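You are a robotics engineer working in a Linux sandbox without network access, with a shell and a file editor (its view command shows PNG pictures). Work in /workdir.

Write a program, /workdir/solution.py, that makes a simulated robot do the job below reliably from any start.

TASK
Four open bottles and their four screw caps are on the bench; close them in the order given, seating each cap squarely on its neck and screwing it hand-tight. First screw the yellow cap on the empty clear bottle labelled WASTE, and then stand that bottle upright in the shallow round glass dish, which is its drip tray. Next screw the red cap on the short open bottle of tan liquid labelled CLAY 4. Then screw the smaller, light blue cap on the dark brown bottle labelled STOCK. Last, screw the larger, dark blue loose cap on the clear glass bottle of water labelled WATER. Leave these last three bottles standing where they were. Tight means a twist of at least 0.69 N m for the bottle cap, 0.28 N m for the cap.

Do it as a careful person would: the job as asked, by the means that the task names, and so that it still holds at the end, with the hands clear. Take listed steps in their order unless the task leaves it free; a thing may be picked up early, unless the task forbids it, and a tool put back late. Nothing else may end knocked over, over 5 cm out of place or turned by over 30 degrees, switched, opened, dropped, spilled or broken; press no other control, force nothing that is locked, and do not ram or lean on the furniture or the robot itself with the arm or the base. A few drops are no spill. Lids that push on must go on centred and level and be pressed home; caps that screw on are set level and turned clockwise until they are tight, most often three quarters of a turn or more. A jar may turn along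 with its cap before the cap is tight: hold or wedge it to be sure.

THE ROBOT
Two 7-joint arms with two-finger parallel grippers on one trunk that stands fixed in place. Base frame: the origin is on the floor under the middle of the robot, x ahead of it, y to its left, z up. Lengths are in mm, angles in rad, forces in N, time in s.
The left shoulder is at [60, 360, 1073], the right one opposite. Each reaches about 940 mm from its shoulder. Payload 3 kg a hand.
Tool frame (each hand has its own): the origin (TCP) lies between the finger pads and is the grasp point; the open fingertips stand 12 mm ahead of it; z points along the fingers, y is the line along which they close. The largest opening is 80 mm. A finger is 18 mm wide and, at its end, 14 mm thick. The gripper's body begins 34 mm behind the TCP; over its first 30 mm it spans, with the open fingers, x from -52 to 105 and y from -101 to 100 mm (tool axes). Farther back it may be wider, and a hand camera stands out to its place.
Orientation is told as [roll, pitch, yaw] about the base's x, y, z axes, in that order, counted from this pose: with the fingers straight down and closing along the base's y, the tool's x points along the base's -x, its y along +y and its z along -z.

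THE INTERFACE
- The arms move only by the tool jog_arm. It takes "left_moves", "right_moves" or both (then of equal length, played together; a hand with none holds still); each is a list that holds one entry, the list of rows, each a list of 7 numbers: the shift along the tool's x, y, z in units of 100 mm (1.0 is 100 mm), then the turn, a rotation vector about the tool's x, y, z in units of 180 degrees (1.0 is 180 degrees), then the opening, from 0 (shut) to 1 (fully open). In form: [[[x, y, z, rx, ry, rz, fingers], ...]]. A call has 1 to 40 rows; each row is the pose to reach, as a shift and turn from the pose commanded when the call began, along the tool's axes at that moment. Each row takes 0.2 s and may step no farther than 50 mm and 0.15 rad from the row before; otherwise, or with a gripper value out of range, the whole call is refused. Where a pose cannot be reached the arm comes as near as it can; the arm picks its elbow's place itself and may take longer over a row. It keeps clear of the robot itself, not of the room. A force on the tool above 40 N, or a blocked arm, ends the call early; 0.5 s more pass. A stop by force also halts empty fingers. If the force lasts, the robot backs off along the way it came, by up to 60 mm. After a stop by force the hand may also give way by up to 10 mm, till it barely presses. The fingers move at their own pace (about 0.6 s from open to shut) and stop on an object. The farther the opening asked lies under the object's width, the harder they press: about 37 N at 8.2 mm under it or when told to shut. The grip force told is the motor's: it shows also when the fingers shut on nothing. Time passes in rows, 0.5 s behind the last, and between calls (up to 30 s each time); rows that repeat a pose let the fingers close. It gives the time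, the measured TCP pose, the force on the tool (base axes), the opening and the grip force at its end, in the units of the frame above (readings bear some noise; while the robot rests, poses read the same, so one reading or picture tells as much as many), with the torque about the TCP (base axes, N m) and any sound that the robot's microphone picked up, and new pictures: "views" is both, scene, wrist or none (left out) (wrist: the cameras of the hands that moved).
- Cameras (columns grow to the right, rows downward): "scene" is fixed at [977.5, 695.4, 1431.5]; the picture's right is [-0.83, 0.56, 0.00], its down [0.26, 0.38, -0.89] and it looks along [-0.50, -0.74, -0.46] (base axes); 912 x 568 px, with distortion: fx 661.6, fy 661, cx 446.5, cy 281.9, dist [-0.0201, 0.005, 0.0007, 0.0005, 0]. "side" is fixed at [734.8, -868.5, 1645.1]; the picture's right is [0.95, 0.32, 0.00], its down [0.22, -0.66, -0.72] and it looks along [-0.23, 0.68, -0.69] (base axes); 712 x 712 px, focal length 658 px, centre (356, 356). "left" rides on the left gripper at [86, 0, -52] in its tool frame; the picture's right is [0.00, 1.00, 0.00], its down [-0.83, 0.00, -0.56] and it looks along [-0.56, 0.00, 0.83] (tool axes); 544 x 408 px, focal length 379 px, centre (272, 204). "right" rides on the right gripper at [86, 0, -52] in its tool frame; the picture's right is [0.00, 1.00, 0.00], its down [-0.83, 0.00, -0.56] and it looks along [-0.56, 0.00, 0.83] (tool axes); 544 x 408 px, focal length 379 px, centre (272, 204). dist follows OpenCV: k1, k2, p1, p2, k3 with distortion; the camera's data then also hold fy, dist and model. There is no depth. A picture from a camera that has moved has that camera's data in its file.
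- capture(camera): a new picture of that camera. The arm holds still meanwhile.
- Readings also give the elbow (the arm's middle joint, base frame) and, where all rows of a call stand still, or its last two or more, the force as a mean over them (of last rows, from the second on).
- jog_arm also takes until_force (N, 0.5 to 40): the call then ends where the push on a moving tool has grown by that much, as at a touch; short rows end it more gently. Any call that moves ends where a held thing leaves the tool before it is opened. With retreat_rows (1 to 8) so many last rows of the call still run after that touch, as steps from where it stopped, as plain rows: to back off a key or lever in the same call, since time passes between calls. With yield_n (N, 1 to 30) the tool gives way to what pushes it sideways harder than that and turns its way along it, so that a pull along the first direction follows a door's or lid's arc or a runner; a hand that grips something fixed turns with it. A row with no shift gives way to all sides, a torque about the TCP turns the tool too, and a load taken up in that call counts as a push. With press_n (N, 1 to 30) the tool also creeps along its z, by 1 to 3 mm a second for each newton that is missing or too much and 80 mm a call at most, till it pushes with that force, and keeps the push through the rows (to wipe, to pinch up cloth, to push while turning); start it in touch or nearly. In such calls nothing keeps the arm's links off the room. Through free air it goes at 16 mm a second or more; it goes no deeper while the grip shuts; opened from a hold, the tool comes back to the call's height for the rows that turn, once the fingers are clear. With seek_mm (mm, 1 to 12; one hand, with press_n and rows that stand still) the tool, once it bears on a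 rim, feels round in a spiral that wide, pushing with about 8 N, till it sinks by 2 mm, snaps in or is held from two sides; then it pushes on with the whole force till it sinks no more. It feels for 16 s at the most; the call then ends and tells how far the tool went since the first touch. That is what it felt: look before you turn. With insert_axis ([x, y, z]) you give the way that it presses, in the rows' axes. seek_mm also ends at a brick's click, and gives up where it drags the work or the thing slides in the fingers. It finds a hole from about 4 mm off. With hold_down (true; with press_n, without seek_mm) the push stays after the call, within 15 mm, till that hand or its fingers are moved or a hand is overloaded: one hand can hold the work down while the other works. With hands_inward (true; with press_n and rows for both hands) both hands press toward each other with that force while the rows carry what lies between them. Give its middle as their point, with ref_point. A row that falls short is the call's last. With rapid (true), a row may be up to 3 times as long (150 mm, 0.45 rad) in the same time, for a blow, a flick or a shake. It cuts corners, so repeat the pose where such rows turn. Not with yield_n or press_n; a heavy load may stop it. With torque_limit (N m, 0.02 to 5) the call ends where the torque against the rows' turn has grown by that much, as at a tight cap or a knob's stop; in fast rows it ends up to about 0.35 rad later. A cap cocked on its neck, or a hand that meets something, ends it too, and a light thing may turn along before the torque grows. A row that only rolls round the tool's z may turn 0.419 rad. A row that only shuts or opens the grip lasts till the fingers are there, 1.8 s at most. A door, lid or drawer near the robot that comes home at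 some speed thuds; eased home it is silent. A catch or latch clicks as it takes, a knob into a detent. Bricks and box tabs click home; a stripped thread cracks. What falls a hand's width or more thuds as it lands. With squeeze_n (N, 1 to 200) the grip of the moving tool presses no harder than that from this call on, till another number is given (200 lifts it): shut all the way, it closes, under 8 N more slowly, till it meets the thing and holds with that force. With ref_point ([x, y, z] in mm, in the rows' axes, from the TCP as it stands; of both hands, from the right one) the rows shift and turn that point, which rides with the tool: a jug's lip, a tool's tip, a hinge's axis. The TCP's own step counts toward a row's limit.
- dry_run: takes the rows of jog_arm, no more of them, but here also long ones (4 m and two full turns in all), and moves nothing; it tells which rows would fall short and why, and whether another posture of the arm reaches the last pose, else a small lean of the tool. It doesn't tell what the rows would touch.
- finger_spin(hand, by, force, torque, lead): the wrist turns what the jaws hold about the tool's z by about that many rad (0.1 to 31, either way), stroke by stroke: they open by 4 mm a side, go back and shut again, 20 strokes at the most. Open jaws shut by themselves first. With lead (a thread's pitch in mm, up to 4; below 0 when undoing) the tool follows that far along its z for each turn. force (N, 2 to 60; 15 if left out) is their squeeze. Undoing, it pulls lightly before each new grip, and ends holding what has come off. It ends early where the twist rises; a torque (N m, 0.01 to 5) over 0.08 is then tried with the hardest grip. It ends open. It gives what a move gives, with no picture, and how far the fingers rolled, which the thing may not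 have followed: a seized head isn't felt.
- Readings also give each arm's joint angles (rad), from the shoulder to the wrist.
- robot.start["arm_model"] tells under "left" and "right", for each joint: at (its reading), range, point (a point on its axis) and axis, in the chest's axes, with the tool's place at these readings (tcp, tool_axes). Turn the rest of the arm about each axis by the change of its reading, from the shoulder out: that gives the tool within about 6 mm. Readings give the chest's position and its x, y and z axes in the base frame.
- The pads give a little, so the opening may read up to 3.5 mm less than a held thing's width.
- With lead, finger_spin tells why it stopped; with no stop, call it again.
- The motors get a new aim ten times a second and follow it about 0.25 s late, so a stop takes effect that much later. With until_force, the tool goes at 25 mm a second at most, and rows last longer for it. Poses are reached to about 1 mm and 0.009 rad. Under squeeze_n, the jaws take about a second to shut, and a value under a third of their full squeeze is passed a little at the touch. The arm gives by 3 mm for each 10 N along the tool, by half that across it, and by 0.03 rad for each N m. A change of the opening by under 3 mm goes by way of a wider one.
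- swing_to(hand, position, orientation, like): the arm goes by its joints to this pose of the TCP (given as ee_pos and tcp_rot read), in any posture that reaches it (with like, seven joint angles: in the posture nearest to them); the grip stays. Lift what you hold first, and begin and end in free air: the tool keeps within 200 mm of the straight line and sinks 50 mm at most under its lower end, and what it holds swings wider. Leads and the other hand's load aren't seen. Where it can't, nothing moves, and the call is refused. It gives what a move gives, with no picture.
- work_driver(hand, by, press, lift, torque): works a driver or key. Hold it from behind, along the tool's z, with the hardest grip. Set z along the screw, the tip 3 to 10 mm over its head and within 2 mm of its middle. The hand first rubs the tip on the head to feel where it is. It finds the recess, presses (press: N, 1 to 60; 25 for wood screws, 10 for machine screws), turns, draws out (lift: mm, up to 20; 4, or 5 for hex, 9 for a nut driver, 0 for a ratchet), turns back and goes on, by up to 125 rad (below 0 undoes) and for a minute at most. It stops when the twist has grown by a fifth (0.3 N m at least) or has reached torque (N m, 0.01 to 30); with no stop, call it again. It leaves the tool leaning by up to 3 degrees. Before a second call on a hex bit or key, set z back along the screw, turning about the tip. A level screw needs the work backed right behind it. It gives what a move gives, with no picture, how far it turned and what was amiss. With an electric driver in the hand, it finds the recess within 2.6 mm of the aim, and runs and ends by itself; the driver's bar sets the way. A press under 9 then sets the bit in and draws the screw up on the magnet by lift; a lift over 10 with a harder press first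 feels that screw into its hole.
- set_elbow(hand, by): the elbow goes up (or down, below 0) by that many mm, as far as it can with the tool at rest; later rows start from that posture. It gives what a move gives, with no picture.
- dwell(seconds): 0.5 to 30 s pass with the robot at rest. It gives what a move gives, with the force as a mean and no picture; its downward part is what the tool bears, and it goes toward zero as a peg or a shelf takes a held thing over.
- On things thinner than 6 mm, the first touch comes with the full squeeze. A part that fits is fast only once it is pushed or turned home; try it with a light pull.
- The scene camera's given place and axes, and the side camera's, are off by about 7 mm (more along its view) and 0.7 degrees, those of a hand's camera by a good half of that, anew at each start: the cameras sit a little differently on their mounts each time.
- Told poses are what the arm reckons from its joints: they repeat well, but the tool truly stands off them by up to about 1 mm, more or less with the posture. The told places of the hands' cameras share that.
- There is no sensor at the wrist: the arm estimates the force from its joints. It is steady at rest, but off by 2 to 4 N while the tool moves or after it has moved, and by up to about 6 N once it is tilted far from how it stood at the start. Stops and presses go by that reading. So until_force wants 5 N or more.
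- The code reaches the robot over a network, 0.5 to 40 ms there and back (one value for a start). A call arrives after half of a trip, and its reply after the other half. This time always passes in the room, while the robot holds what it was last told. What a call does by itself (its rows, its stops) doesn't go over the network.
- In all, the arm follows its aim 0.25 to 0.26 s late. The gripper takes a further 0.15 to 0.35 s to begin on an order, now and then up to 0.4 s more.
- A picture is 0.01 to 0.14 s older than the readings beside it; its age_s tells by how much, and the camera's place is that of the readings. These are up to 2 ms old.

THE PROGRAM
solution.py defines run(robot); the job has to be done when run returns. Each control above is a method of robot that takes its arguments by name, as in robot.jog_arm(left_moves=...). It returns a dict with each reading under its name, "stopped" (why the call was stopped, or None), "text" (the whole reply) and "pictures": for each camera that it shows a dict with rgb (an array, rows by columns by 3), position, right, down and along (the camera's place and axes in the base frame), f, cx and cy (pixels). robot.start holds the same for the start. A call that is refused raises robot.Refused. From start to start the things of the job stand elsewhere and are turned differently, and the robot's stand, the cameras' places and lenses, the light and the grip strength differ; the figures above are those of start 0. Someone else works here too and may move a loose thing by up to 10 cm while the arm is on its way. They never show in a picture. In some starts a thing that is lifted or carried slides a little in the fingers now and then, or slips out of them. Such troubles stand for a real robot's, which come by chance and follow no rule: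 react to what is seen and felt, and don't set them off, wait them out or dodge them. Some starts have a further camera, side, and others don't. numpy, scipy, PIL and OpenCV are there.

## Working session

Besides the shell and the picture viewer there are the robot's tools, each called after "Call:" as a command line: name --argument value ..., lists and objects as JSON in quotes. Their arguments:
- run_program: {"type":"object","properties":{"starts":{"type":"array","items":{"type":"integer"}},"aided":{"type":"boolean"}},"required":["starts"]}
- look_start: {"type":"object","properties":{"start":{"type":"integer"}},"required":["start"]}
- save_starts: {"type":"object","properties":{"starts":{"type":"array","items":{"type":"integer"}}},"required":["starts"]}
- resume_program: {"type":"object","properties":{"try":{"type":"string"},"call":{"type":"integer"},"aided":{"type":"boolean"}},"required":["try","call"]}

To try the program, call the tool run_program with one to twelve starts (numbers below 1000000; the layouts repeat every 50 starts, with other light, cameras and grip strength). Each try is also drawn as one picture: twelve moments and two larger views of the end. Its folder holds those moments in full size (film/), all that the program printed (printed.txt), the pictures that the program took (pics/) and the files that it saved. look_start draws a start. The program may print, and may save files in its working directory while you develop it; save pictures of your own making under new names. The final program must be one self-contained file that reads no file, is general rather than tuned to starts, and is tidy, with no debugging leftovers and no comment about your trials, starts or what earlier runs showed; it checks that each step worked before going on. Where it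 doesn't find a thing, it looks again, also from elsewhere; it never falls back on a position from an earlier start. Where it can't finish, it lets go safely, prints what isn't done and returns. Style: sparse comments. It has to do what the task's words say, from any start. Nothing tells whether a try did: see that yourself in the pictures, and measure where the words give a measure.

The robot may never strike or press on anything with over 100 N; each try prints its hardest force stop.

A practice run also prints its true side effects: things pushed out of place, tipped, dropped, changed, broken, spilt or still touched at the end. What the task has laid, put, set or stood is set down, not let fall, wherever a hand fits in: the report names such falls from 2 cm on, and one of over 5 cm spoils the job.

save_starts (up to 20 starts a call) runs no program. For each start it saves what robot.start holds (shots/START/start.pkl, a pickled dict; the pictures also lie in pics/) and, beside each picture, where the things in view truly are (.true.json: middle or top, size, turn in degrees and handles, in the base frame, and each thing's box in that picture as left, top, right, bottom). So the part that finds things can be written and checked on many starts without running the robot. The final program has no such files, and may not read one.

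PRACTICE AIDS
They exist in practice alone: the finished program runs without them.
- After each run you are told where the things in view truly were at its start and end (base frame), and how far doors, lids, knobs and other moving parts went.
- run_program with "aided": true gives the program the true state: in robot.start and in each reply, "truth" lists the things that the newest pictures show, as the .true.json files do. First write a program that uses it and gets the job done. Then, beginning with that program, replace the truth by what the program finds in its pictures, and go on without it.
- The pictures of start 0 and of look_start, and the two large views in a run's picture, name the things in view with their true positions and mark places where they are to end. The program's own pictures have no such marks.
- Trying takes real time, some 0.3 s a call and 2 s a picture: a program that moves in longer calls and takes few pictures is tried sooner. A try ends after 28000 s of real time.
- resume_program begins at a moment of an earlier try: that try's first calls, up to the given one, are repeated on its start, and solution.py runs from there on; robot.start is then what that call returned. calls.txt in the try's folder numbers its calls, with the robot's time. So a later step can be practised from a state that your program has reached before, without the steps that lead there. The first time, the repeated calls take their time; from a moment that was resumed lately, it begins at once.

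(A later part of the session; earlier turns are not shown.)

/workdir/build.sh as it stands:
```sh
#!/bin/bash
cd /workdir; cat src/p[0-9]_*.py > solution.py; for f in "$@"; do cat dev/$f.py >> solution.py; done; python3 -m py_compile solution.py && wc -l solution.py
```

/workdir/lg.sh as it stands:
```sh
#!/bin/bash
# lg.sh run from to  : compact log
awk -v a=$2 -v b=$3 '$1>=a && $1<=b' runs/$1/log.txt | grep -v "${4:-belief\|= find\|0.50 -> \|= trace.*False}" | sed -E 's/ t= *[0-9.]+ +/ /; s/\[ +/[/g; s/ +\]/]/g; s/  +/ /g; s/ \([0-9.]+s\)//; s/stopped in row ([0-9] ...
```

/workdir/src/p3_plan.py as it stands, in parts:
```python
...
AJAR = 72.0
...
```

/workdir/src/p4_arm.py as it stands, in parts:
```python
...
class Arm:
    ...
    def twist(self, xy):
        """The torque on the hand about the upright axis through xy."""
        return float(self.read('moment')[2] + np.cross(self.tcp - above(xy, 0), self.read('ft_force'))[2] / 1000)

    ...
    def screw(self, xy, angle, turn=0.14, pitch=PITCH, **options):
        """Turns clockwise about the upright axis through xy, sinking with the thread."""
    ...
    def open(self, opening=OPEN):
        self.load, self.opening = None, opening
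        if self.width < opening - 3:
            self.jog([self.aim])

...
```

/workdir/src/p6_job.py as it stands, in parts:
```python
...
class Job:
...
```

View /workdir/v/m.png

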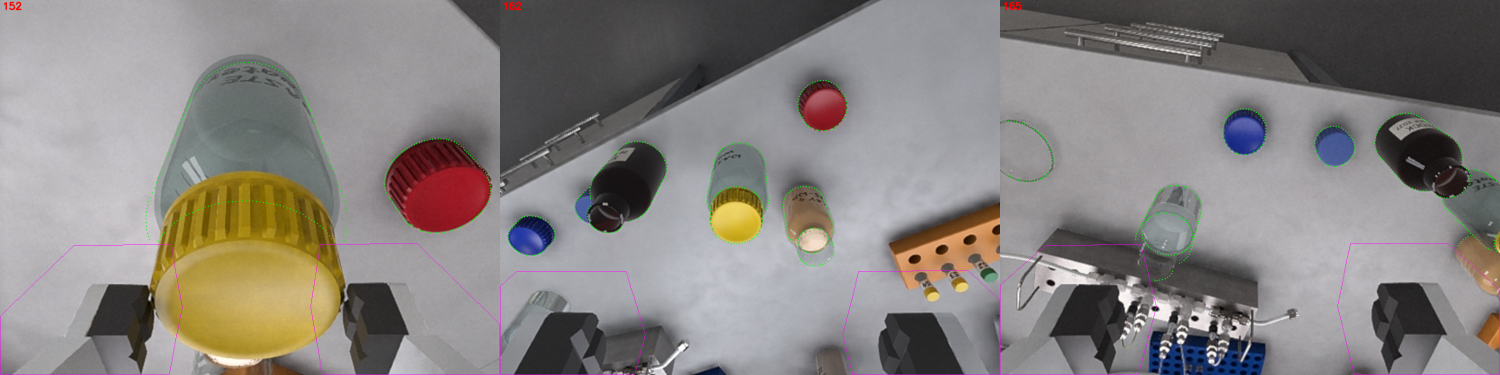

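```bash
cd /workdir && W=130 ./lg.sh 023_start217 153 160; W=140 ./lg.sh 023_start217 171 215; for r in runs/02[23]*; do echo -n "${r:5} "; grep -m1 -A3 ">> grip.*yellow" $r/log.txt | grep -o "w=5.*g=[0-9.]*" | head -1; done
```

```text
153 l 20 uf6.0 p=[606.6 157.7 1013.8] r=[-0.2 0.2 39.7] F=[-0.6 -0.5 0.1] M=[-0.11 -0.19 -0.15] w=56.1 g=30.1 q3=0.3 ['TOUCH 18]
153 >> start_thread Stroke(left tilt 0 40..-220) CLAY 4 bottle@[606.78 158.42]^0.0
154 l 1 p=[606.6 157.7 1013.7] r=[-0.2 0.2 39.7] F=[-0.8 -0.4 -0.4] M=[-0.11 -0.11 -0.15] w=71.9 g=0.1 q3=0.3
155 l 1 uf9 p=[606.6 157.5 1013.7] r=[0.3 0.2 39.7] F=[-0.7 -0.1 -0.2] M=[-0.1 -0.09 -0.13] w=71.9 g=0.0 q3=0.3
156 l 1 p=[606.5 157.6 1013.8] r=[0.2 0.2 39.7] F=[-1. 0.4 -0.1] M=[-0.1 -0.07 -0.15] w=56.1 g=30.0 q3=0.3
157 l 5 p=[606.5 157.7 1013.7] r=[0.1 0.1 39.6] F=[-5.7 2.6 16.9] M=[-0.13 0.1 -0.2] w=56.1 g=29.8 q3=0.3
158 l 15 p=[608. 158.8 1012.1] r=[0.3 0.1 -79.8] F=[2.3 0.5 16.3] M=[-0.29 0.13 -0.05] w=56.1 g=29.8 q3=0.5
159 l 1 p=[606.4 159.3 1012.2] r=[0.2 0.2 -79.8] F=[1.3 0. 2.4] M=[-0.26 -0.1 -0.12] w=56.1 g=30.0 q3=0.5
159 >> let_go left
160 l 1 p=[606.4 159.3 1011.9] r=[0. 0.7 -80.3] F=[-0.3 1.1 0.5] M=[-0.16 -0.13 -0.17] w=71.9 g=0.0 q3=0.5
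171 r 7 uf10 p=[601.2 161.6 957.6] r=[-165.7 90. -2.1] F=[0.7 2.8 -1.7] M=[0.09 -0.06 -0.64] w=80.1 g=0.1 q3=0.5 | other F=[-0.3 -0.5 -0.5] 
172 r 1 p=[601.4 161.6 958.] r=[-59.1 89.5 104.5] F=[1.4 3. -1.6] M=[0.11 -0.08 -0.65] w=63.8 g=29.9 q3=0.5 | other F=[-0.5 -1. -1.] M=[-0.1
172 >> turn_home CLAY 4 bottle@[605.76 160.32]^0.0 right Stroke(left tilt 10 30..-70) 0.69
173 l 12 p=[604.5 159.8 1072.9] r=[0.1 10.2 29.8] F=[-0.1 0.4 1.2] M=[-0.05 -0.15 -0.01] w=71.9 g=0.0 q3=0.4 | other F=[0.6 3.4 -2.1] M=[0.0
174 l 1 p=[606. 161.4 1073.9] r=[0.1 10.2 29.8] F=[0.4 0. 1.1] M=[-0.03 -0.11 -0.04] w=71.9 g=0.1 q3=0.4 | other F=[0.4 3.2 -1.9] M=[0.08 -0
175 l 2 uf9 p=[606.5 161.1 1012.5] r=[0.1 10.2 29.8] F=[0.8 0. 0.5] M=[-0.07 0.03 -0.1] w=71.9 g=0.0 q3=0.4 | other F=[0.6 3.7 -2.6] M=[0.05
176 l 1 p=[606.6 160.8 1012.7] r=[0.2 10.2 29.8] F=[1.4 -0.2 0.5] M=[-0.12 0.07 -0.1] w=56.1 g=29.5 q3=0.4 | other F=[0.7 5.1 -1.7] M=[0.12 
177 l 4 p=[606.6 160.8 1012.7] r=[0.2 10.2 29.8] F=[1.3 0.1 0.5] M=[-0.23 0.08 -0.1] w=56.1 g=29.8 q3=0.4 | other F=[0.8 4.8 -1.6] M=[0.16 -
178 l 30 {'torque_limit': 0.35} p=[605.9 160.5 1011.5] r=[0.3 10.2 -70.1] F=[0.6 0.3 0.8] M=[0.06 -0.49 -0.06] w=56.1 g=30.4 q3=0.6 | other 
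179 l 1 p=[605.7 160.2 1011.3] r=[-0.2 10.1 -70.2] F=[-1.9 -1.4 0.5] M=[0.07 -0.41 -0.14] w=72.2 g=0.0 q3=0.6 | other F=[0.8 2.9 -1.3] M=[0.
180 l 13 p=[606.5 159.8 1011.5] r=[0.3 9.9 29.9] F=[-1.7 -1. 0.9] M=[-0.01 -0.42 -0.12] w=72.2 g=0.0 q3=0.4 | other F=[1.4 3.3 -1.4] M=[0.06
181 l 1 p=[606. 159.8 1011.6] r=[0.4 9.8 29.9] F=[-2.5 -0.9 -0.1] M=[0.12 -0.36 -0.01] w=55.4 g=30.1 q3=0.4 | other F=[1.7 2.8 -1.6] M=[0.07
182 l 4 p=[606. 159.8 1011.6] r=[0.4 9.8 29.9] F=[-2.4 -0.7 -0.3] M=[0.08 -0.35 0.] w=55.4 g=30.2 q3=0.4 | other F=[1.7 2.8 -1.3] M=[0.08 -0
183 l 30 {'torque_limit': 0.35} p=[605.7 161.4 1010.5] r=[0.3 10. -70.2] F=[1.9 2.4 1.6] M=[-0.13 -0.41 -0.05] w=55.4 g=29.9 q3=0.6 | other 
184 l 1 p=[605.3 159.8 1010.5] r=[-0.2 9.9 -70.3] F=[-0.5 0.9 0.9] M=[-0.23 -0.2 -0.07] w=72.4 g=0.1 q3=0.6 | other F=[2.2 1.3 -1.3] M=[0.07
185 l 13 p=[605.8 160.3 1010.4] r=[0.1 10. 29.9] F=[0. -0.6 -0.5] M=[-0.04 -0.02 -0.02] w=72.4 g=0.0 q3=0.4 | other F=[2.6 2.8 -1.4] M=[0.16
186 l 1 p=[605.9 160.3 1010.6] r=[0.1 9.9 29.9] F=[0.4 -1.5 -0.4] M=[0.07 -0.1 -0.04] w=53.7 g=30.2 q3=0.4 | other F=[2. 3.2 -1.8] M=[0.16 -
187 l 4 p=[605.9 160.3 1010.6] r=[0.1 9.9 29.9] F=[0.2 -1.3 -0.6] M=[0.04 -0.15 -0.06] w=53.7 g=30.4 q3=0.4 | other F=[1.8 3. -1.6] M=[0.17 
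188 l 30 {'torque_limit': 0.35} p=[606.1 160.6 1010.2] r=[0.2 9.9 -5.1] F=[-0.8 1.2 0.6] M=[-0.16 -0.05 -0.25] w=53.7 g=29.7 q3=0.5 | other 
189 l 3 p=[606. 160.3 1010.2] r=[0.2 9.9 -6.7] F=[-1.8 0.8 -0.9] M=[-0.26 -0.12 0.43] w=53.7 g=30.2 q3=0.5 | other F=[2.4 3.4 -1.] M=[0.21 0
190 l 3 p=[606. 160.3 1010.2] r=[0.2 9.9 -9.1] F=[-0.6 -0.2 0.2] M=[-0.09 -0.18 0.42] w=53.7 g=29.9 q3=0.5 | other F=[1.7 3.2 -0.9] M=[0.24 
191 l 3 p=[606. 160.3 1010.2] r=[0.2 9.9 -11.7] F=[-1. 0.4 1.] M=[-0.01 -0.14 0.47] w=53.7 g=29.5 q3=0.5 | other F=[2.2 3.5 -0.6] M=[0.24 0.
192 l 3 p=[606. 160.3 1010.1] r=[0.2 9.9 -14.3] F=[0.3 -0.6 0.] M=[0.01 -0.27 0.42] w=53.7 g=29.7 q3=0.5 | other F=[1.2 3. -1.3] M=[0.13 -0.
193 l 3 p=[605.9 160. 1010.2] r=[0.1 9.8 -15.8] F=[-0.7 -1.4 -0.1] M=[0.05 -0.23 0.87] w=53.7 g=29.9 q3=0.5 | other F=[1.4 2.9 -0.1] M=[0.1 
194 l 3 p=[605.9 160.1 1010.2] r=[0.2 9.7 -18.9] F=[-0.3 -1.3 -0.2] M=[0.19 -0.37 0.76] w=53.7 g=30.0 q3=0.5 | other F=[1.9 2.6 -1.2] M=[-0.
195 l 3 p=[605.7 159.9 1010.2] r=[0.2 9.8 -21.1] F=[-2.2 -1.7 0.9] M=[0.01 -0.22 0.83] w=53.7 g=30.2 q3=0.5 | other F=[2.8 2.1 -1.7] M=[-0.0
196 l 3 p=[605.7 160.4 1010.2] r=[0.1 9.8 -24.2] F=[-2.5 0.6 0.1] M=[-0.22 -0.28 0.57] w=53.9 g=30.2 q3=0.5 | other F=[4. 3. -1.8] M=[-0.01 
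197 l 3 p=[606.1 160.4 1010.2] r=[0.2 9.8 -26.9] F=[-0.3 0.9 0.4] M=[-0.36 -0.17 0.47] w=53.9 g=29.4 q3=0.5 | other F=[0.3 4.4 -2.2] M=[0.06
198 l 3 p=[606.7 160.2 1010.2] r=[0.2 9.7 -29.8] F=[2.8 -0.5 0.2] M=[-0.13 -0.34 0.36] w=53.9 g=29.5 q3=0.6 | other F=[-1.4 4.3 -1.7] M=[-0.
199 l 3 p=[606.8 160.4 1010.3] r=[0.3 9.5 -32.2] F=[3.9 -0.4 -0.8] M=[-0.11 -0.19 0.62] w=53.9 g=30.4 q3=0.6 | other F=[-2.5 4.2 -0.8] M=[-0
200 l 3 p=[606.6 159.8 1010.3] r=[0.2 9.5 -34.1] F=[3.1 0.1 -0.6] M=[-0.14 -0.35 1.] w=53.9 g=29.9 q3=0.6 | other F=[-2.5 3.3 -1.] M=[-0.03 
201 l 3 p=[606.3 159.9 1010.3] r=[0.2 9.4 -36.4] F=[3.2 -1. 0.6] M=[-0.21 -0.13 1.04] w=53.9 g=29.6 q3=0.6 | other F=[-0.3 3.9 0.] M=[0. 0.0
201 TIGHT [0.4 0.67 0.95 1.05]
202 l 1 p=[605.8 160.6 1010.4] r=[0.4 9.9 -38.3] F=[0.4 0.2 0.6] M=[-0.27 -0.08 0.] w=71.7 g=0.1 q3=0.6 | other F=[0.4 1.7 -0.2] M=[0.05 0.0
202 >> let_go left
203 l 4 p=[605.6 160.6 1085.] r=[0. 9.9 -38.4] F=[0.2 0.9 0.5] M=[-0.31 -0.07 -0.17] w=71.7 g=0.0 q3=0.6 | other F=[0.7 2.3 -0.7] M=[0.09 0.
204 l 11 p=[454.4 527.1 1289.9] r=[-0.1 -0.2 23.] F=[-1.2 -0.5 0.8] M=[-0.06 -0.25 -0.02] w=71.7 g=0.1 q3=0.1 | other F=[1.3 1.9 0.] M=[0.14
205 l 1 p=[457. 525.6 1290.2] r=[0.1 -0.1 22.8] F=[-1.7 0.2 0.4] M=[-0.12 -0.18 0.01] w=71.7 g=0.0 q3=0.2 | other F=[1.7 2.3 0.2] M=[0.18 0.
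205 >> release_hold 
206 r 1 p=[601.3 161.5 957.8] r=[-52.9 89.7 109.9] F=[2. 2.7 0.3] M=[0.27 0.15 -0.77] w=80.1 g=0.0 q3=0.5 | other F=[-1.5 0.1 0.1] M=[-0.08 
207 r 6 p=[551.1 176.9 957.8] r=[-55.2 89.7 107.6] F=[0.9 2. -1.1] M=[0.19 0.01 -0.51] w=80.1 g=0.1 q3=0.5 | other F=[-1.1 -0.3 0.1] M=[-0.0
208 r 1 p=[549.3 176.4 958.4] r=[-53.7 89.7 110.] F=[2.4 2.6 -1.9] M=[0.1 -0.07 -0.59] w=80.1 g=0.1 q3=0.5 | other F=[-1.1 0. 0.1] M=[-0.11 
209 r 11 p=[518.5 185.1 1200.2] r=[-29. 89.7 134.6] F=[0.6 2.7 0.4] M=[0.09 0.1 -0.62] w=80.1 g=0.1 q3=0.7 | other F=[-2.3 0.2 0.7] M=[-0.21
210 swi r 0 p=[387.7 -637.3 1290.1] r=[-0.1 0. -40.4] F=[-0.2 1.2 -0.7] M=[0.02 -0.05 0.03] w=80.1 g=0.1 q3=-0.1 | other F=[-0.9 0.5 0.2] M=
210 >> put_back CLAY 4 bottle@[605.76 160.32]^0.0
210 >> review [605.76 160.32]
210 >> overlook [605.76 160.32] 0
211 l 8 p=[479.7 204.9 1289.9] r=[0.1 7.2 -20.2] F=[-1.8 -0.1 0.7] M=[-0.04 -0.29 -0.04] w=71.7 g=0.0 q3=0.5
212 l 2 view p=[479.8 205.6 1290.1] r=[-0.1 7.1 -20.1] F=[-2.3 0.1 0.8] M=[-0.07 -0.29 -0.08] w=71.7 g=0.0 q3=0.5
212 >> put_on light blue cap@[619.63 -59.36]^0.0 STOCK bottle@[770.46 50.95]^0.0
212 >> review [770.46 50.95] [619.63 -59.36]
212 >> overlook [678.35 -184.57] 0
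213 l 8 p=[456.8 526.4 1290.2] r=[0. 0.2 22.8] F=[-0.4 -1.6 -1.7] M=[0.13 -0.06 -0.01] w=71.7 g=0.0 q3=0.1
214 r 11 p=[547.5 -220.7 1290.9] r=[0.1 6.9 16.] F=[-0.8 -0.1 -0.6] M=[0.08 -0.18 0.06] w=80.1 g=0.0 q3=0.4
215 r 1 p=[550. -221.5 1289.9] r=[-0.2 6.8 15.9] F=[-1.4 -0.1 -0.9] M=[0.08 -0.16 0.04] w=80.1 g=0.1 q3=0.4
022_start106 w=56.1 g=38.6
022_start123 w=55.9 g=33.9
022_start155 w=56.0 g=29.9
022_start157 w=55.4 g=28.0
022_start159 w=55.9 g=34.7
022_start160 w=56.0 g=30.0
022_start166 w=55.8 g=39.0
022_start168 w=56.0 g=40.9
023_start201 w=56.0 g=29.4
023_start202 w=56.0 g=38.4
023_start203 w=55.9 g=45.0
023_start204 w=56.2 g=30.7
023_start208 w=56.1 g=33.7
023_start211 w=55.9 g=35.1
023_start212 w=56.1 g=32.9
023_start213 w=55.4 g=36.5
023_start214 w=55.1 g=26.8
023_start217 w=56.3 g=29.7
023_start219 w=55.2 g=41.2
023_start221 w=55.9 g=33.3
```

```bash
cd /workdir && grep -il "crack" runs/*/log.txt runs/*/printed.txt runs/*/calls.txt 2>/dev/null | head; cat dev/tw.py; python3 - <<'E'
import glob,re,numpy as np
R=[[],[],[],[]]
for f in glob.glob('runs/0[12]*/log.txt'):
    T=[np.array(re.search(r'\[(.*)\]',l)[1].split(),float)[-1] for l in open(f) if ' TIGHT ' in l and '[' in l]
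    if len(T)==4:
        for r,t in zip(R,T): r.append(t)
for r in R: print(len(r),np.percentile(r,[0,10,50,90,100]).round(2), np.sort(r)[-5:])
E
grep -h -o "sound[^']*" runs/02*/log.txt | sort | uniq -c | sort -rn | head
```

```text
import re,sys,glob,numpy as np
# last felt twists before each final opening in turn_home
for f in sorted(glob.glob(f'runs/{sys.argv[1]}_*/log.txt')):
    print(f[5:16], [l.split('TIGHT')[1].strip() for l in open(f) if 'TIGHT' in l])
52 [0.85 1.12 1.25 1.5  1.6 ] [1.54 1.54 1.57 1.58 1.6 ]
52 [0.94 1.09 1.23 1.41 1.53] [1.48 1.49 1.52 1.53 1.53]
52 [0.45 0.5  0.7  0.99 1.25] [1.02 1.02 1.04 1.24 1.25]
52 [0.93 1.   1.07 1.16 1.22] [1.16 1.17 1.18 1.18 1.22]
```

```bash
cd /workdir && grep -n "TIGHT\|>> turn_home" runs/023_start203/log.txt | cut -c1-160; cat dev/e11.py; sed -n 1,3p runs/023_start203/calls.txt | cut -c1-200
```

```text
135: 69 t= 136.0 >> turn_home WASTE bottle@[655.41 134.93]^0.0 right Stroke(left tilt 0 29..-61) 0.69
165: 98 t= 189.9 TIGHT [0.49 0.72 0.84 1.18]
332:180 t= 350.1 >> turn_home CLAY 4 bottle@[719.86 110.41]^0.0 right Stroke(left tilt 10 29..-61) 0.69
355:202 t= 398.0 TIGHT [0.63 0.65 0.46 1.1 ]
479:266 t= 514.7 >> turn_home STOCK bottle@[704.35 -15.01]^0.0 left Stroke(right tilt 0 58..-42) 0.28
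512:298 t= 582.3 TIGHT [0.49 0.42 0.45 0.97]
614:349 t= 681.5 >> turn_home WATER bottle@[ 725.51 -185.59]^0.0 left Stroke(right tilt 0 45..-55) 0.69
637:371 t= 734.7 TIGHT [0.56 0.71 0.77 1.09]


def _steps(self):
    yield 'find', self.scene.survey
    b = self.scene.named['STOCK bottle']
    yield 'move', lambda: (self.scene.review(b.xy), self.relocate(b, lambda placed: distance(placed.xy, b.xy) > 70))
    c = self.scene.named['WATER bottle']
    yield 'move', lambda: (self.scene.review(c.xy), self.relocate(c, lambda placed: distance(placed.xy, c.xy) > 30))
Job.steps = _steps
1 2.6 s jog_arm
2 4.1 s jog_arm
3 5.0 s jog_arm
```

```bash
cd /workdir && cat > dev/e12.py <<'E'


def run(robot):
    job = Job(robot)
    holder, arm = job.arms
    arm.opening = holder.opening = 0.0
    axis = np.array([704.35, -15.01])
    out = []
    for k in range(12):
        arm.screw(axis, 0.045, rest=2)
        snd = [l[:90] for l in arm.readings['text'].split('\n') if not l.startswith(('left_', 'right_', 'chest', 'time_s')) and 'joints allow' not in l and l.strip()]
        out.append(((arm.twist(axis) - holder.twist(axis)) / 2, snd))
    arm.open(AJAR)
    idle = (arm.twist(axis) - holder.twist(axis)) / 2
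    print([(round(t - idle, 2), s) for t, s in out])
E
./build.sh e12
```

```text
1887 solution.py
```

Call:
resume_program --try "023_start203" --call 298 --aided true

```text
start 203: the program ran to its end; ended at 597 s after 13 calls; force stops 0; side effects: stock bottle is still touched; picture: runs/024_start203/film.png
truly, at the start (base frame, mm): waste bottle middle [656.0, 136.0, 970.0], turned -172.0 degrees; petri dish middle [613.0, -544.0, 907.0], turned 124.0 degrees; sample bottle middle [749.0, 102.0, 957.0], turned 3.0 degrees; lab bottle middle [707.0, -15.0, 968.0], turned -173.0 degrees; water bottle middle [727.0, -188.0, 970.0], turned 11.0 degrees; bottle cap middle [620.0, -230.0, 913.0], turned -90.0 degrees; cap middle [620.0, -110.0, 913.0], turned -90.0 degrees; bottle cap middle [630.0, 230.0, 915.0], turned -90.0 degrees; bottle cap middle [700.0, 310.0, 913.0], turned -90.0 degrees; medium capillary tube middle [900.0, -280.0, 1072.0]
truly, at the end (base frame, mm): waste bottle middle [611.0, -544.0, 974.0], turned 116.0 degrees; petri dish middle [613.0, -544.0, 907.0], turned 124.0 degrees; sample bottle middle [748.0, 102.0, 957.0], turned -2.0 degrees; lab bottle middle [703.0, -16.0, 968.0], turned 171.0 degrees; water bottle middle [727.0, -188.0, 970.0], turned 11.0 degrees; cap middle [703.0, -16.0, 1029.0], turned -104.0 degrees; bottle cap middle [748.0, 102.0, 1001.0], turned -43.0 degrees; bottle cap middle [620.0, -230.0, 913.0], turned -90.0 degrees; vial head middle [919.0, -233.0, 998.0], turned -90.0 degrees; glass vial middle [920.0, -234.0, 958.0], turned -90.0 degrees; medium capillary tube middle [900.0, -280.0, 1072.0]; gas manifold middle [871.0, -265.0, 994.0], turned -90.0 degrees; glass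 vial middle [909.0, -296.0, 958.0], turned -90.0 degrees; vial head middle [911.0, -297.0, 1000.0], turned -90.0 degrees; tube cap middle [939.0, 270.0, 966.0], turned -90.0 degrees; sample tube middle [939.0, 270.0, 936.0], turned -90.0 degrees
truly, parts that move: centrifuge mains switch turns from -12 (shut) to 12 (open) degrees: -12 at the start, -12 to -12 on the way, -12 at the end; top drawer slides from 0 (shut) to 475 (open) mm: 0 at the start, 0 to 0 on the way, 0 at the end
[(1.03, []), (0.98, []), (1.2, []), (1.62, []), (1.5, []), (1.34, []), (1.3, []), (1.15, []), (0.89, []), (0.74, []), (0.37, []), (0.64, [])]
```

```bash
cd /workdir && ./build.sh dbg
```

```text
1953 solution.py
```

Call:
run_program --starts '[200,215,220,222,224,225,226,227,228,229,210,206]'

```text
start 200: the program ran to its end; ended at 778 s after 408 calls; force stops 0; side effects: none; picture: runs/025_start200/film.png
truly, at the start (base frame, mm): waste bottle middle [582.0, 72.0, 970.0], turned -176.0 degrees; petri dish middle [639.0, -504.0, 907.0], turned -153.0 degrees; sample bottle middle [680.0, 145.0, 957.0], turned -172.0 degrees; lab bottle middle [681.0, 27.0, 968.0], turned 8.0 degrees; water bottle middle [766.0, -96.0, 970.0], turned -94.0 degrees; bottle cap middle [630.0, 280.0, 915.0], turned -90.0 degrees; bottle cap middle [700.0, 360.0, 913.0], turned -90.0 degrees; bottle cap middle [620.0, -180.0, 913.0], turned -90.0 degrees; cap middle [620.0, -60.0, 913.0], turned -90.0 degrees; tube cap middle [939.0, 320.0, 966.0], turned -90.0 degrees; tube cap middle [939.0, 360.0, 966.0], turned -90.0 degrees; tube cap middle [939.0, 400.0, 966.0], turned -90.0 degrees; sample tube middle [939.0, 320.0, 936.0], turned -90.0 degrees; sample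 tube middle [939.0, 360.0, 936.0], turned -90.0 degrees; centrifuge mains switch middle [796.0, 585.0, 941.0], turned to -12.0 degrees (shut -12.0, open 12.0); tube stand middle [920.0, 380.0, 915.0], turned -90.0 degrees
truly, at the end (base frame, mm): waste bottle middle [639.0, -505.0, 974.0], turned 127.0 degrees; petri dish middle [639.0, -504.0, 907.0], turned -153.0 degrees; sample bottle middle [679.0, 144.0, 957.0], turned -178.0 degrees; lab bottle middle [680.0, 24.0, 968.0], turned 3.0 degrees; water bottle middle [764.0, -95.0, 970.0], turned -89.0 degrees; bottle cap middle [639.0, -505.0, 1034.0], turned -115.0 degrees
truly, parts that move: centrifuge mains switch turns from -12 (shut) to 12 (open) degrees: -12 at the start, -12 to -12 on the way, -12 at the end; top drawer slides from 0 (shut) to 475 (open) mm: 0 at the start, 0 to 0 on the way, 0 at the end
!! 378 lift the WATER bottle did not come along with the hand
All four bottles are closed.
real 903 s, cpu 17 s, calls 408, views 66

start 215: the program ran to its end; ended at 845 s after 422 calls; force stops 0; side effects: none; picture: runs/025_start215/film.png
truly, at the start (base frame, mm): waste bottle middle [638.0, -11.0, 970.0], turned 104.0 degrees; petri dish middle [776.0, -589.0, 907.0], turned -19.0 degrees; sample bottle middle [750.0, 97.0, 957.0], turned 174.0 degrees; lab bottle middle [782.0, -128.0, 968.0], turned -11.0 degrees; water bottle middle [647.0, -402.0, 970.0], turned 136.0 degrees; bottle cap middle [670.0, -280.0, 913.0], turned -90.0 degrees; bottle cap middle [680.0, 180.0, 915.0], turned -90.0 degrees; cap middle [670.0, -160.0, 913.0], turned -90.0 degrees; long capillary tube middle [923.0, -446.0, 1072.0]; bottle cap middle [750.0, 260.0,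 913.0], turned -90.0 degrees; medium capillary tube middle [950.0, -329.0, 1072.0]; green capillary tube middle [934.0, -393.0, 1037.0]; gas manifold middle [922.0, -315.0, 994.0], turned -90.0 degrees
truly, at the end (base frame, mm): waste bottle middle [775.0, -590.0, 974.0], turned 56.0 degrees; petri dish middle [776.0, -589.0, 907.0], turned -19.0 degrees; sample bottle middle [742.0, 100.0, 957.0], turned 147.0 degrees; lab bottle middle [782.0, -131.0, 968.0], turned -14.0 degrees; water bottle middle [647.0, -404.0, 970.0], turned 127.0 degrees
truly, parts that move: centrifuge mains switch turns from -12 (shut) to 12 (open) degrees: -12 at the start, -12 to -12 on the way, -12 at the end; top drawer slides from 0 (shut) to 475 (open) mm: 0 at the start, 0 to 0 on the way, 0 at the end
All four bottles are closed.
real 993 s, cpu 17 s, calls 421, views 65

start 220: the program ran to its end; ended at 783 s after 392 calls; force stops 0; side effects: none; picture: runs/025_start220/film.png
truly, at the start (base frame, mm): waste bottle middle [585.0, 84.0, 970.0], turned -18.0 degrees; petri dish middle [714.0, -465.0, 907.0], turned 146.0 degrees; sample bottle middle [753.0, 137.0, 957.0], turned 58.0 degrees; lab bottle middle [783.0, -31.0, 968.0], turned -177.0 degrees; water bottle middle [637.0, -337.0, 970.0], turned 114.0 degrees; long capillary tube middle [873.0, -396.0, 1072.0]; bottle cap middle [620.0, -230.0, 913.0], turned -90.0 degrees; green capillary tube middle [884.0, -343.0, 1037.0]; medium capillary tube middle [900.0, -280.0, 1072.0]; gas manifold middle [871.0, -265.0, 994.0], turned -90.0 degrees; bottle cap middle [630.0, 230.0, 915.0], turned -90.0 degrees; vial head middle [897.0, -357.0, 995.0], turned -90.0 degrees; vial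 head middle [886.0, -418.0, 995.0], turned -90.0 degrees; cap middle [620.0, -110.0, 913.0], turned -90.0 degrees; vial head middle [911.0, -297.0, 1000.0], turned -90.0 degrees; glass vial middle [898.0, -358.0, 958.0], turned -90.0 degrees
truly, at the end (base frame, mm): waste bottle middle [712.0, -465.0, 974.0], turned -73.0 degrees; petri dish middle [714.0, -465.0, 907.0], turned 146.0 degrees; sample bottle middle [751.0, 144.0, 957.0], turned 39.0 degrees; lab bottle middle [782.0, -29.0, 968.0], turned -178.0 degrees; water bottle middle [635.0, -336.0, 970.0], turned 113.0 degrees
truly, parts that move: centrifuge mains switch turns from -12 (shut) to 12 (open) degrees: -12 at the start, -12 to -12 on the way, -12 at the end; top drawer slides from 0 (shut) to 475 (open) mm: 0 at the start, 0 to 0 on the way, 0 at the end
All four bottles are closed.
real 834 s, cpu 16 s, calls 392, views 55

start 222: the program ran to its end; ended at 756 s after 366 calls; force stops 0; side effects: none; picture: runs/025_start222/film.png
truly, at the start (base frame, mm): waste bottle middle [605.0, 14.0, 970.0], turned 108.0 degrees; petri dish middle [591.0, -412.0, 907.0], turned -77.0 degrees; sample bottle middle [740.0, 106.0, 957.0], turned -16.0 degrees; lab bottle middle [582.0, 114.0, 968.0], turned 177.0 degrees; water bottle middle [696.0, -245.0, 970.0], turned 158.0 degrees; long capillary tube middle [823.0, -396.0, 1072.0]; medium capillary tube middle [850.0, -280.0, 1072.0]; green capillary tube middle [834.0, -343.0, 1037.0]; bottle cap middle [570.0, -230.0, 913.0], turned -90.0 degrees; gas manifold middle [821.0, -265.0, 994.0], turned -90.0 degrees; bottle cap middle [580.0, 230.0, 915.0], turned -90.0 degrees; vial head middle [847.0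, -357.0, 995.0], turned -90.0 degrees; vial head middle [861.0, -297.0, 1000.0], turned -90.0 degrees; vial head middle [836.0, -418.0, 995.0], turned -90.0 degrees; vial head middle [869.0, -233.0, 998.0], turned -90.0 degrees; cap middle [570.0, -110.0, 913.0], turned -90.0 degrees
truly, at the end (base frame, mm): waste bottle middle [590.0, -413.0, 974.0], turned 59.0 degrees; petri dish middle [591.0, -412.0, 907.0], turned -77.0 degrees; sample bottle middle [742.0, 107.0, 957.0], turned -20.0 degrees; lab bottle middle [582.0, 113.0, 968.0], turned 178.0 degrees; water bottle middle [692.0, -248.0, 970.0], turned 151.0 degrees; bottle cap middle [590.0, -413.0, 1034.0], turned -107.0 degrees
truly, parts that move: centrifuge mains switch turns from -12 (shut) to 12 (open) degrees: -12 at the start, -12 to -12 on the way, -12 at the end; centrifuge stop button slides from 0 (shut) to 3 (open) mm: -0 at the start, -0 to -0 on the way, -0 at the end; centrifuge start button slides from 0 (shut) to 3 (open) mm: -0 at the start, -0 to -0 on the way, -0 at the end; top drawer slides from 0 (shut) to 475 (open) mm: 0 at the start, 0 to 0 on the way, 0 at the end
All four bottles are closed.
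real 786 s, cpu 16 s, calls 366, views 55

start 224: the program ran to its end; ended at 895 s after 480 calls; force stops 0; side effects: none; picture: runs/025_start224/film.png
truly, at the start (base frame, mm): waste bottle middle [665.0, 112.0, 970.0], turned 160.0 degrees; petri dish middle [657.0, -456.0, 907.0], turned -101.0 degrees; sample bottle middle [770.0, 150.0, 957.0], turned -90.0 degrees; lab bottle middle [702.0, -40.0, 968.0], turned -97.0 degrees; water bottle middle [745.0, -197.0, 970.0], turned 122.0 degrees; bottle cap middle [630.0, 230.0, 915.0], turned -90.0 degrees; bottle cap middle [620.0, -230.0, 913.0], turned -90.0 degrees; long capillary tube middle [873.0, -396.0, 1072.0]; bottle cap middle [700.0, 310.0, 913.0], turned -90.0 degrees; cap middle [620.0, -110.0, 913.0], turned -90.0 degrees; green capillary tube middle [884.0, -343.0, 1037.0]; gas manifold middle [872.0, -265.0, 994.0], turned -90.0 degrees; vial head middle [911.0, -296.0, 1000.0], turned -90.0 degrees; vial head middle [897.0, -357.0, 995.0], turned -90.0 degrees; vial head middle [887.0, -418.0, 995.0], turned -90.0 degrees; vial head middle [919.0, -233.0, 998.0], turned -90.0 degrees
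truly, at the end (base frame, mm): waste bottle middle [657.0, -457.0, 974.0], turned 104.0 degrees; petri dish middle [657.0, -456.0, 907.0], turned -101.0 degrees; sample bottle middle [772.0, 152.0, 957.0], turned -97.0 degrees; lab bottle middle [697.0, -43.0, 968.0], turned -109.0 degrees; water bottle middle [742.0, -198.0, 970.0], turned 117.0 degrees
truly, parts that move: centrifuge mains switch turns from -12 (shut) to 12 (open) degrees: -12 at the start, -12 to -12 on the way, -12 at the end; top drawer slides from 0 (shut) to 475 (open) mm: 0 at the start, 0 to 0 on the way, 0 at the end
All four bottles are closed.
real 1034 s, cpu 19 s, calls 480, views 74

start 225: the program ran to its end; ended at 909 s after 475 calls; force stops 0; side effects: none; picture: runs/025_start225/film.png
truly, at the start (base frame, mm): waste bottle middle [680.0, 134.0, 970.0], turned -87.0 degrees; petri dish middle [715.0, -480.0, 907.0], turned 60.0 degrees; sample bottle middle [789.0, 118.0, 957.0], turned 93.0 degrees; lab bottle middle [741.0, -30.0, 968.0], turned -13.0 degrees; water bottle middle [720.0, -261.0, 970.0], turned -103.0 degrees; bottle cap middle [620.0, -230.0, 913.0], turned -90.0 degrees; cap middle [620.0, -110.0, 913.0], turned -90.0 degrees; medium capillary tube middle [900.0, -280.0, 1072.0]; green capillary tube middle [884.0, -343.0, 1037.0]; long capillary tube middle [873.0, -396.0, 1072.0]; gas manifold middle [871.0, -265.0, 994.0], turned -90.0 degrees; bottle cap middle [630.0, 230.0, 915.0], turned -90.0 degrees; vial head middle [919.0, -233.0, 998.0], turned -90.0 degrees; vial head middle [911.0, -297.0, 1000.0], turned -90.0 degrees; vial head middle [897.0, -357.0, 995.0], turned -90.0 degrees; glass vial middle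 [909.0, -296.0, 958.0], turned -90.0 degrees
truly, at the end (base frame, mm): waste bottle middle [714.0, -480.0, 974.0], turned -138.0 degrees; petri dish middle [715.0, -480.0, 907.0], turned 60.0 degrees; sample bottle middle [788.0, 117.0, 957.0], turned 90.0 degrees; lab bottle middle [742.0, -30.0, 968.0], turned -19.0 degrees; water bottle middle [719.0, -261.0, 970.0], turned -107.0 degrees
truly, parts that move: centrifuge mains switch turns from -12 (shut) to 12 (open) degrees: -12 at the start, -12 to -12 on the way, -12 at the end
All four bottles are closed.
real 1052 s, cpu 19 s, calls 475, views 65

start 226: the program ran to its end; ended at 843 s after 365 calls; force stops 0; side effects: bottle red/cap on the floor; picture: runs/025_start226/film.png
truly, at the start (base frame, mm): waste bottle middle [610.0, 23.0, 970.0], turned 69.0 degrees; petri dish middle [734.0, -612.0, 907.0], turned -119.0 degrees; sample bottle middle [777.0, 38.0, 957.0], turned -102.0 degrees; lab bottle middle [728.0, -104.0, 968.0], turned -54.0 degrees; water bottle middle [750.0, -261.0, 970.0], turned -67.0 degrees; bottle cap middle [620.0, -280.0, 913.0], turned -90.0 degrees; bottle cap middle [630.0, 180.0, 915.0], turned -90.0 degrees; cap middle [620.0, -160.0, 913.0], turned -90.0 degrees; bottle cap middle [700.0, 260.0, 913.0], turned -90.0 degrees; long capillary tube middle [873.0, -446.0, 1072.0]; medium capillary tube middle [900.0, -329.0, 1072.0]; green capillary tube middle [884.0, -393.0, 1037.0]; gas manifold middle [872.0, -315.0, 994.0], turned -90.0 degrees
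truly, at the end (base frame, mm): waste bottle middle [731.0, -613.0, 974.0], turned 2.0 degrees; petri dish middle [734.0, -612.0, 907.0], turned -119.0 degrees; sample bottle middle [777.0, 38.0, 957.0], turned -102.0 degrees; lab bottle middle [728.0, -104.0, 968.0], turned -54.0 degrees; water bottle middle [750.0, -261.0, 970.0], turned -67.0 degrees
truly, parts that move: centrifuge mains switch turns from -12 (shut) to 12 (open) degrees: -12 at the start, -12 to -12 on the way, -12 at the end; centrifuge stop button slides from 0 (shut) to 3 (open) mm: -0 at the start, -0 to -0 on the way, -0 at the end; top drawer slides from 0 (shut) to 475 (open) mm: 0 at the start, 0 to 0 on the way, 0 at the end; centrifuge start button slides from 0 (shut) to 3 (open) mm: -0 at the start, -0 to -0 on the way, -0 at the end; centrifuge lid turns from 0 (shut) to 100 (open) degrees: -0 at the start, -0 to -0 on the way, -0 at the end; notebook cover turns from 0 (shut) to 175 (open) degrees: -0 at the start, -0 to -0 on the way, -0 at the end; lid lock bolt slides from 0 (shut) to 20 (open) mm: -0 at the start, -0 to -0 on the way, -0 at the end
!! 142 seat the red cap has slid in the fingers
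!! 185 seek_fallen the red cap is nowhere to be seen
!! 232 seek_fallen the red cap is nowhere to be seen
!! 276 seek_fallen the red cap is nowhere to be seen
!! 321 seek_fallen the red cap is nowhere to be seen
!! 364 seek_fallen the red cap is nowhere to be seen
Stopped: the red cap is nowhere to be seen.
Not done: put the red cap on the CLAY 4 bottle; tighten the red cap; leave the CLAY 4 bottle where it was; put the light blue cap on the STOCK bottle; tighten the light blue cap; leave the STOCK bottle where it was; put the dark blue cap on the WATER bottle; tighten the dark blue cap; leave the WATER bottle where it was; check the place of the WASTE bottle; check the place of the CLAY 4 bottle; check the place of the STOCK bottle
real 719 s, cpu 53 s, calls 365, views 97

start 227: the program ran to its end; ended at 896 s after 467 calls; force stops 0; side effects: none; picture: runs/025_start227/film.png
truly, at the start (base frame, mm): waste bottle middle [732.0, 9.0, 970.0], turned -102.0 degrees; petri dish middle [625.0, -536.0, 907.0], turned 47.0 degrees; sample bottle middle [702.0, 119.0, 957.0], turned -50.0 degrees; lab bottle middle [564.0, -23.0, 968.0], turned 73.0 degrees; water bottle middle [737.0, -98.0, 970.0], turned -7.0 degrees; bottle cap middle [570.0, -230.0, 913.0], turned -90.0 degrees; cap middle [570.0, -110.0, 913.0], turned -90.0 degrees; bottle cap middle [580.0, 230.0, 915.0], turned -90.0 degrees; long capillary tube middle [823.0, -396.0, 1072.0]; medium capillary tube middle [850.0, -279.0, 1072.0]; green capillary tube middle [834.0, -343.0, 1037.0]; gas manifold middle [822.0, -265.0, 994.0], turned -90.0 degrees; bottle cap middle [650.0, 310.0, 913.0], turned -90.0 degrees; vial head middle [847.0, -357.0, 995.0], turned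 -90.0 degrees; vial head middle [861.0, -296.0, 1000.0], turned -90.0 degrees; vial head middle [837.0, -418.0, 995.0], turned -90.0 degrees
truly, at the end (base frame, mm): waste bottle middle [625.0, -535.0, 974.0], turned -160.0 degrees; petri dish middle [625.0, -536.0, 907.0], turned 47.0 degrees; sample bottle middle [707.0, 118.0, 957.0], turned -60.0 degrees; lab bottle middle [565.0, -23.0, 968.0], turned 71.0 degrees; water bottle middle [738.0, -96.0, 970.0], turned -9.0 degrees; bottle cap middle [625.0, -535.0, 1034.0], turned -96.0 degrees; centrifuge mains switch middle [746.0, 535.0, 941.0], turned to -12.0 degrees (shut -12.0, open 12.0)
truly, parts that move: centrifuge mains switch turns from -12 (shut) to 12 (open) degrees: -12 at the start, -12 to -12 on the way, -12 at the end; centrifuge stop button slides from 0 (shut) to 3 (open) mm: -0 at the start, -0 to -0 on the way, -0 at the end; centrifuge start button slides from 0 (shut) to 3 (open) mm: -0 at the start, -0 to -0 on the way, -0 at the end; centrifuge lid turns from 0 (shut) to 100 (open) degrees: -0 at the start, -0 to -0 on the way, -0 at the end; top drawer slides from 0 (shut) to 475 (open) mm: 0 at the start, 0 to 0 on the way, 0 at the end
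!! 49 hover the yellow cap slipped out of the fingers
All four bottles are closed.
real 1044 s, cpu 21 s, calls 467, views 76

start 228: the program ran to its end; ended at 894 s after 461 calls; force stops 0; side effects: none; picture: runs/025_start228/film.png
truly, at the start (base frame, mm): waste bottle middle [717.0, -26.0, 970.0], turned -84.0 degrees; petri dish middle [687.0, -357.0, 907.0], turned 79.0 degrees; sample bottle middle [741.0, 132.0, 957.0], turned 145.0 degrees; lab bottle middle [841.0, 17.0, 968.0], turned 63.0 degrees; water bottle middle [803.0, -199.0, 970.0], turned -68.0 degrees; bottle cap middle [670.0, -230.0, 913.0], turned -90.0 degrees; cap middle [670.0, -110.0, 913.0], turned -90.0 degrees; bottle cap middle [680.0, 230.0, 915.0], turned -90.0 degrees; bottle cap middle [750.0, 310.0, 913.0], turned -90.0 degrees; medium capillary tube middle [950.0, -279.0, 1072.0]; gas manifold middle [922.0, -265.0, 994.0], turned -90.0 degrees; green capillary tube middle [934.0, -343.0, 1037.0]; long capillary tube middle [923.0, -396.0, 1072.0]; vial head middle [969.0, -233.0, 998.0], turned -90.0 degrees; vial head middle [961.0, -296.0, 1000.0], turned -90.0 degrees
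truly, at the end (base frame, mm): waste bottle middle [686.0, -358.0, 974.0], turned -116.0 degrees; petri dish middle [687.0, -357.0, 907.0], turned 79.0 degrees; sample bottle middle [738.0, 131.0, 957.0], turned 136.0 degrees; lab bottle middle [838.0, 17.0, 968.0], turned 59.0 degrees; water bottle middle [802.0, -197.0, 970.0], turned -72.0 degrees
truly, parts that move: centrifuge mains switch turns from -12 (shut) to 12 (open) degrees: -12 at the start, -12 to -12 on the way, -12 at the end; top drawer slides from 0 (shut) to 475 (open) mm: 0 at the start, 0 to 0 on the way, 0 at the end
All four bottles are closed.
real 1013 s, cpu 19 s, calls 461, views 70

start 229: the program ran to its end; ended at 775 s after 386 calls; force stops 0; side effects: none; picture: runs/025_start229/film.png
truly, at the start (base frame, mm): waste bottle middle [602.0, 57.0, 970.0], turned 173.0 degrees; petri dish middle [567.0, -425.0, 907.0], turned -25.0 degrees; sample bottle middle [718.0, 73.0, 957.0], turned 98.0 degrees; lab bottle middle [671.0, -88.0, 968.0], turned 64.0 degrees; water bottle middle [688.0, -363.0, 970.0], turned -34.0 degrees; bottle cap middle [580.0, 180.0, 915.0], turned -90.0 degrees; bottle cap middle [570.0, -280.0, 913.0], turned -90.0 degrees; cap middle [570.0, -160.0, 913.0], turned -90.0 degrees; bottle cap middle [650.0, 260.0, 913.0], turned -90.0 degrees; medium capillary tube middle [850.0, -329.0, 1072.0]; long capillary tube middle [823.0, -446.0, 1072.0]; green capillary tube middle [834.0, -393.0, 1037.0]; gas manifold middle [822.0, -315.0, 994.0], turned -90.0 degrees; vial head middle [861.0, -346.0, 1000.0], turned -90.0 degrees; vial head middle [869.0, -283.0, 998.0], turned -90.0 degrees
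truly, at the end (base frame, mm): waste bottle middle [567.0, -425.0, 974.0], turned 126.0 degrees; petri dish middle [567.0, -425.0, 907.0], turned -25.0 degrees; sample bottle middle [721.0, 74.0, 957.0], turned 84.0 degrees; lab bottle middle [671.0, -89.0, 968.0], turned 61.0 degrees; water bottle middle [689.0, -362.0, 970.0], turned -36.0 degrees; centrifuge mains switch middle [746.0, 485.0, 941.0], turned to -12.0 degrees (shut -12.0, open 12.0); bottle cap middle [567.0, -425.0, 1034.0], turned -96.0 degrees
truly, parts that move: centrifuge mains switch turns from -12 (shut) to 12 (open) degrees: -12 at the start, -12 to -12 on the way, -12 at the end; centrifuge lid turns from 0 (shut) to 100 (open) degrees: -0 at the start, -0 to -0 on the way, -0 at the end; centrifuge stop button slides from 0 (shut) to 3 (open) mm: -0 at the start, -0 to -0 on the way, -0 at the end; centrifuge start button slides from 0 (shut) to 3 (open) mm: -0 at the start, -0 to -0 on the way, -0 at the end; top drawer slides from 0 (shut) to 475 (open) mm: 0 at the start, 0 to 0 on the way, 0 at the end
All four bottles are closed.
real 820 s, cpu 17 s, calls 386, views 62

start 210: the program ran to its end; ended at 852 s after 440 calls; force stops 0; side effects: none; picture: runs/025_start210/film.png
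truly, at the start (base frame, mm): waste bottle middle [344.0, 461.0, 970.0], turned 87.0 degrees; petri dish middle [673.0, 136.0, 907.0], turned -32.0 degrees; sample bottle middle [393.0, 632.0, 957.0], turned 52.0 degrees; lab bottle middle [522.0, 515.0, 968.0], turned -51.0 degrees; water bottle middle [590.0, 322.0, 970.0], turned -135.0 degrees; bottle cap middle [212.0, 608.0, 915.0], turned -45.0 degrees; cap middle [445.0, 361.0, 913.0], turned -45.0 degrees; bottle cap middle [205.0, 714.0, 913.0], turned -45.0 degrees; bottle cap middle [530.0, 276.0, 913.0], turned -45.0 degrees; tube cap middle [402.0, 855.0, 966.0], turned -45.0 degrees; sample tube middle [402.0, 855.0, 936.0], turned -45.0 degrees; tube cap middle [374.0, 883.0, 966.0], turned -45.0 degrees; sample tube middle [374.0, 883.0, 936.0], turned -45.0 degrees; vial head middle [744.0, 485.0, 998.0], turned -45.0 degrees; medium capillary tube middle [763.0, 439.0, 1072.0]; tube stand middle [346.0, 884.0, 915.0], turned -45.0 degrees
truly, at the end (base frame, mm): waste bottle middle [673.0, 135.0, 974.0], turned 43.0 degrees; petri dish middle [673.0, 136.0, 907.0], turned -32.0 degrees; sample bottle middle [392.0, 630.0, 957.0], turned 51.0 degrees; lab bottle middle [521.0, 513.0, 968.0], turned -51.0 degrees; water bottle middle [591.0, 321.0, 970.0], turned -150.0 degrees; bottle cap middle [392.0, 630.0, 1001.0], turned 95.0 degrees; tube cap middle [374.0, 883.0, 966.0], turned -45.0 degrees; tube cap middle [402.0, 855.0, 966.0], turned -45.0 degrees; sample tube middle [374.0, 883.0, 936.0], turned -45.0 degrees; sample tube middle [402.0, 855.0, 936.0], turned -45.0 degrees; tube stand middle [346.0, 884.0, 915.0], turned -45.0 degrees; cap middle [521.0, 513.0, 1029.0], turned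 -39.0 degrees
truly, parts that move: pressure knob turns from 0 (shut) to 270 (open) degrees: 135 at the start, 135 to 135 on the way, 135 at the end; centrifuge mains switch turns from -12 (shut) to 12 (open) degrees: -12 at the start, -12 to -12 on the way, -12 at the end; centrifuge lid turns from 0 (shut) to 100 (open) degrees: -0 at the start, -0 to -0 on the way, -0 at the end; centrifuge stop button slides from 0 (shut) to 3 (open) mm: -0 at the start, -0 to -0 on the way, -0 at the end; top drawer slides from 0 (shut) to 475 (open) mm: 0 at the start, 0 to 0 on the way, 0 at the end
All four bottles are closed.
real 1022 s, cpu 36 s, calls 440, views 82

start 206: the program ran to its end; ended at 1052 s after 520 calls; force stops 0; side effects: none; picture: runs/025_start206/film.png
truly, at the start (base frame, mm): waste bottle middle [642.0, 41.0, 970.0], turned 55.0 degrees; petri dish middle [731.0, -481.0, 907.0], turned -114.0 degrees; sample bottle middle [840.0, 135.0, 957.0], turned 77.0 degrees; lab bottle middle [750.0, -23.0, 968.0], turned -22.0 degrees; water bottle middle [816.0, -144.0, 970.0], turned -86.0 degrees; bottle cap middle [680.0, 230.0, 915.0], turned -90.0 degrees; bottle cap middle [670.0, -230.0, 913.0], turned -90.0 degrees; bottle cap middle [750.0, 310.0, 913.0], turned -90.0 degrees; cap middle [670.0, -110.0, 913.0], turned -90.0 degrees
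truly, at the end (base frame, mm): waste bottle middle [730.0, -482.0, 974.0], turned 2.0 degrees; petri dish middle [731.0, -481.0, 907.0], turned -114.0 degrees; sample bottle middle [839.0, 133.0, 957.0], turned 70.0 degrees; lab bottle middle [749.0, -23.0, 968.0], turned -23.0 degrees; water bottle middle [815.0, -144.0, 970.0], turned -87.0 degrees
truly, parts that move: centrifuge mains switch turns from -12 (shut) to 12 (open) degrees: -12 at the start, -12 to -12 on the way, -12 at the end; centrifuge stop button slides from 0 (shut) to 3 (open) mm: -0 at the start, -0 to -0 on the way, -0 at the end; top drawer slides from 0 (shut) to 475 (open) mm: 0 at the start, 0 to 0 on the way, 0 at the end
!! 126 carry the WASTE bottle slipped out of the fingers
!! 274 lift the CLAY 4 bottle did not come along with the hand
!! 308 hover the light blue cap slipped out of the fingers
All four bottles are closed.
real 1218 s, cpu 24 s, calls 520, views 93
```

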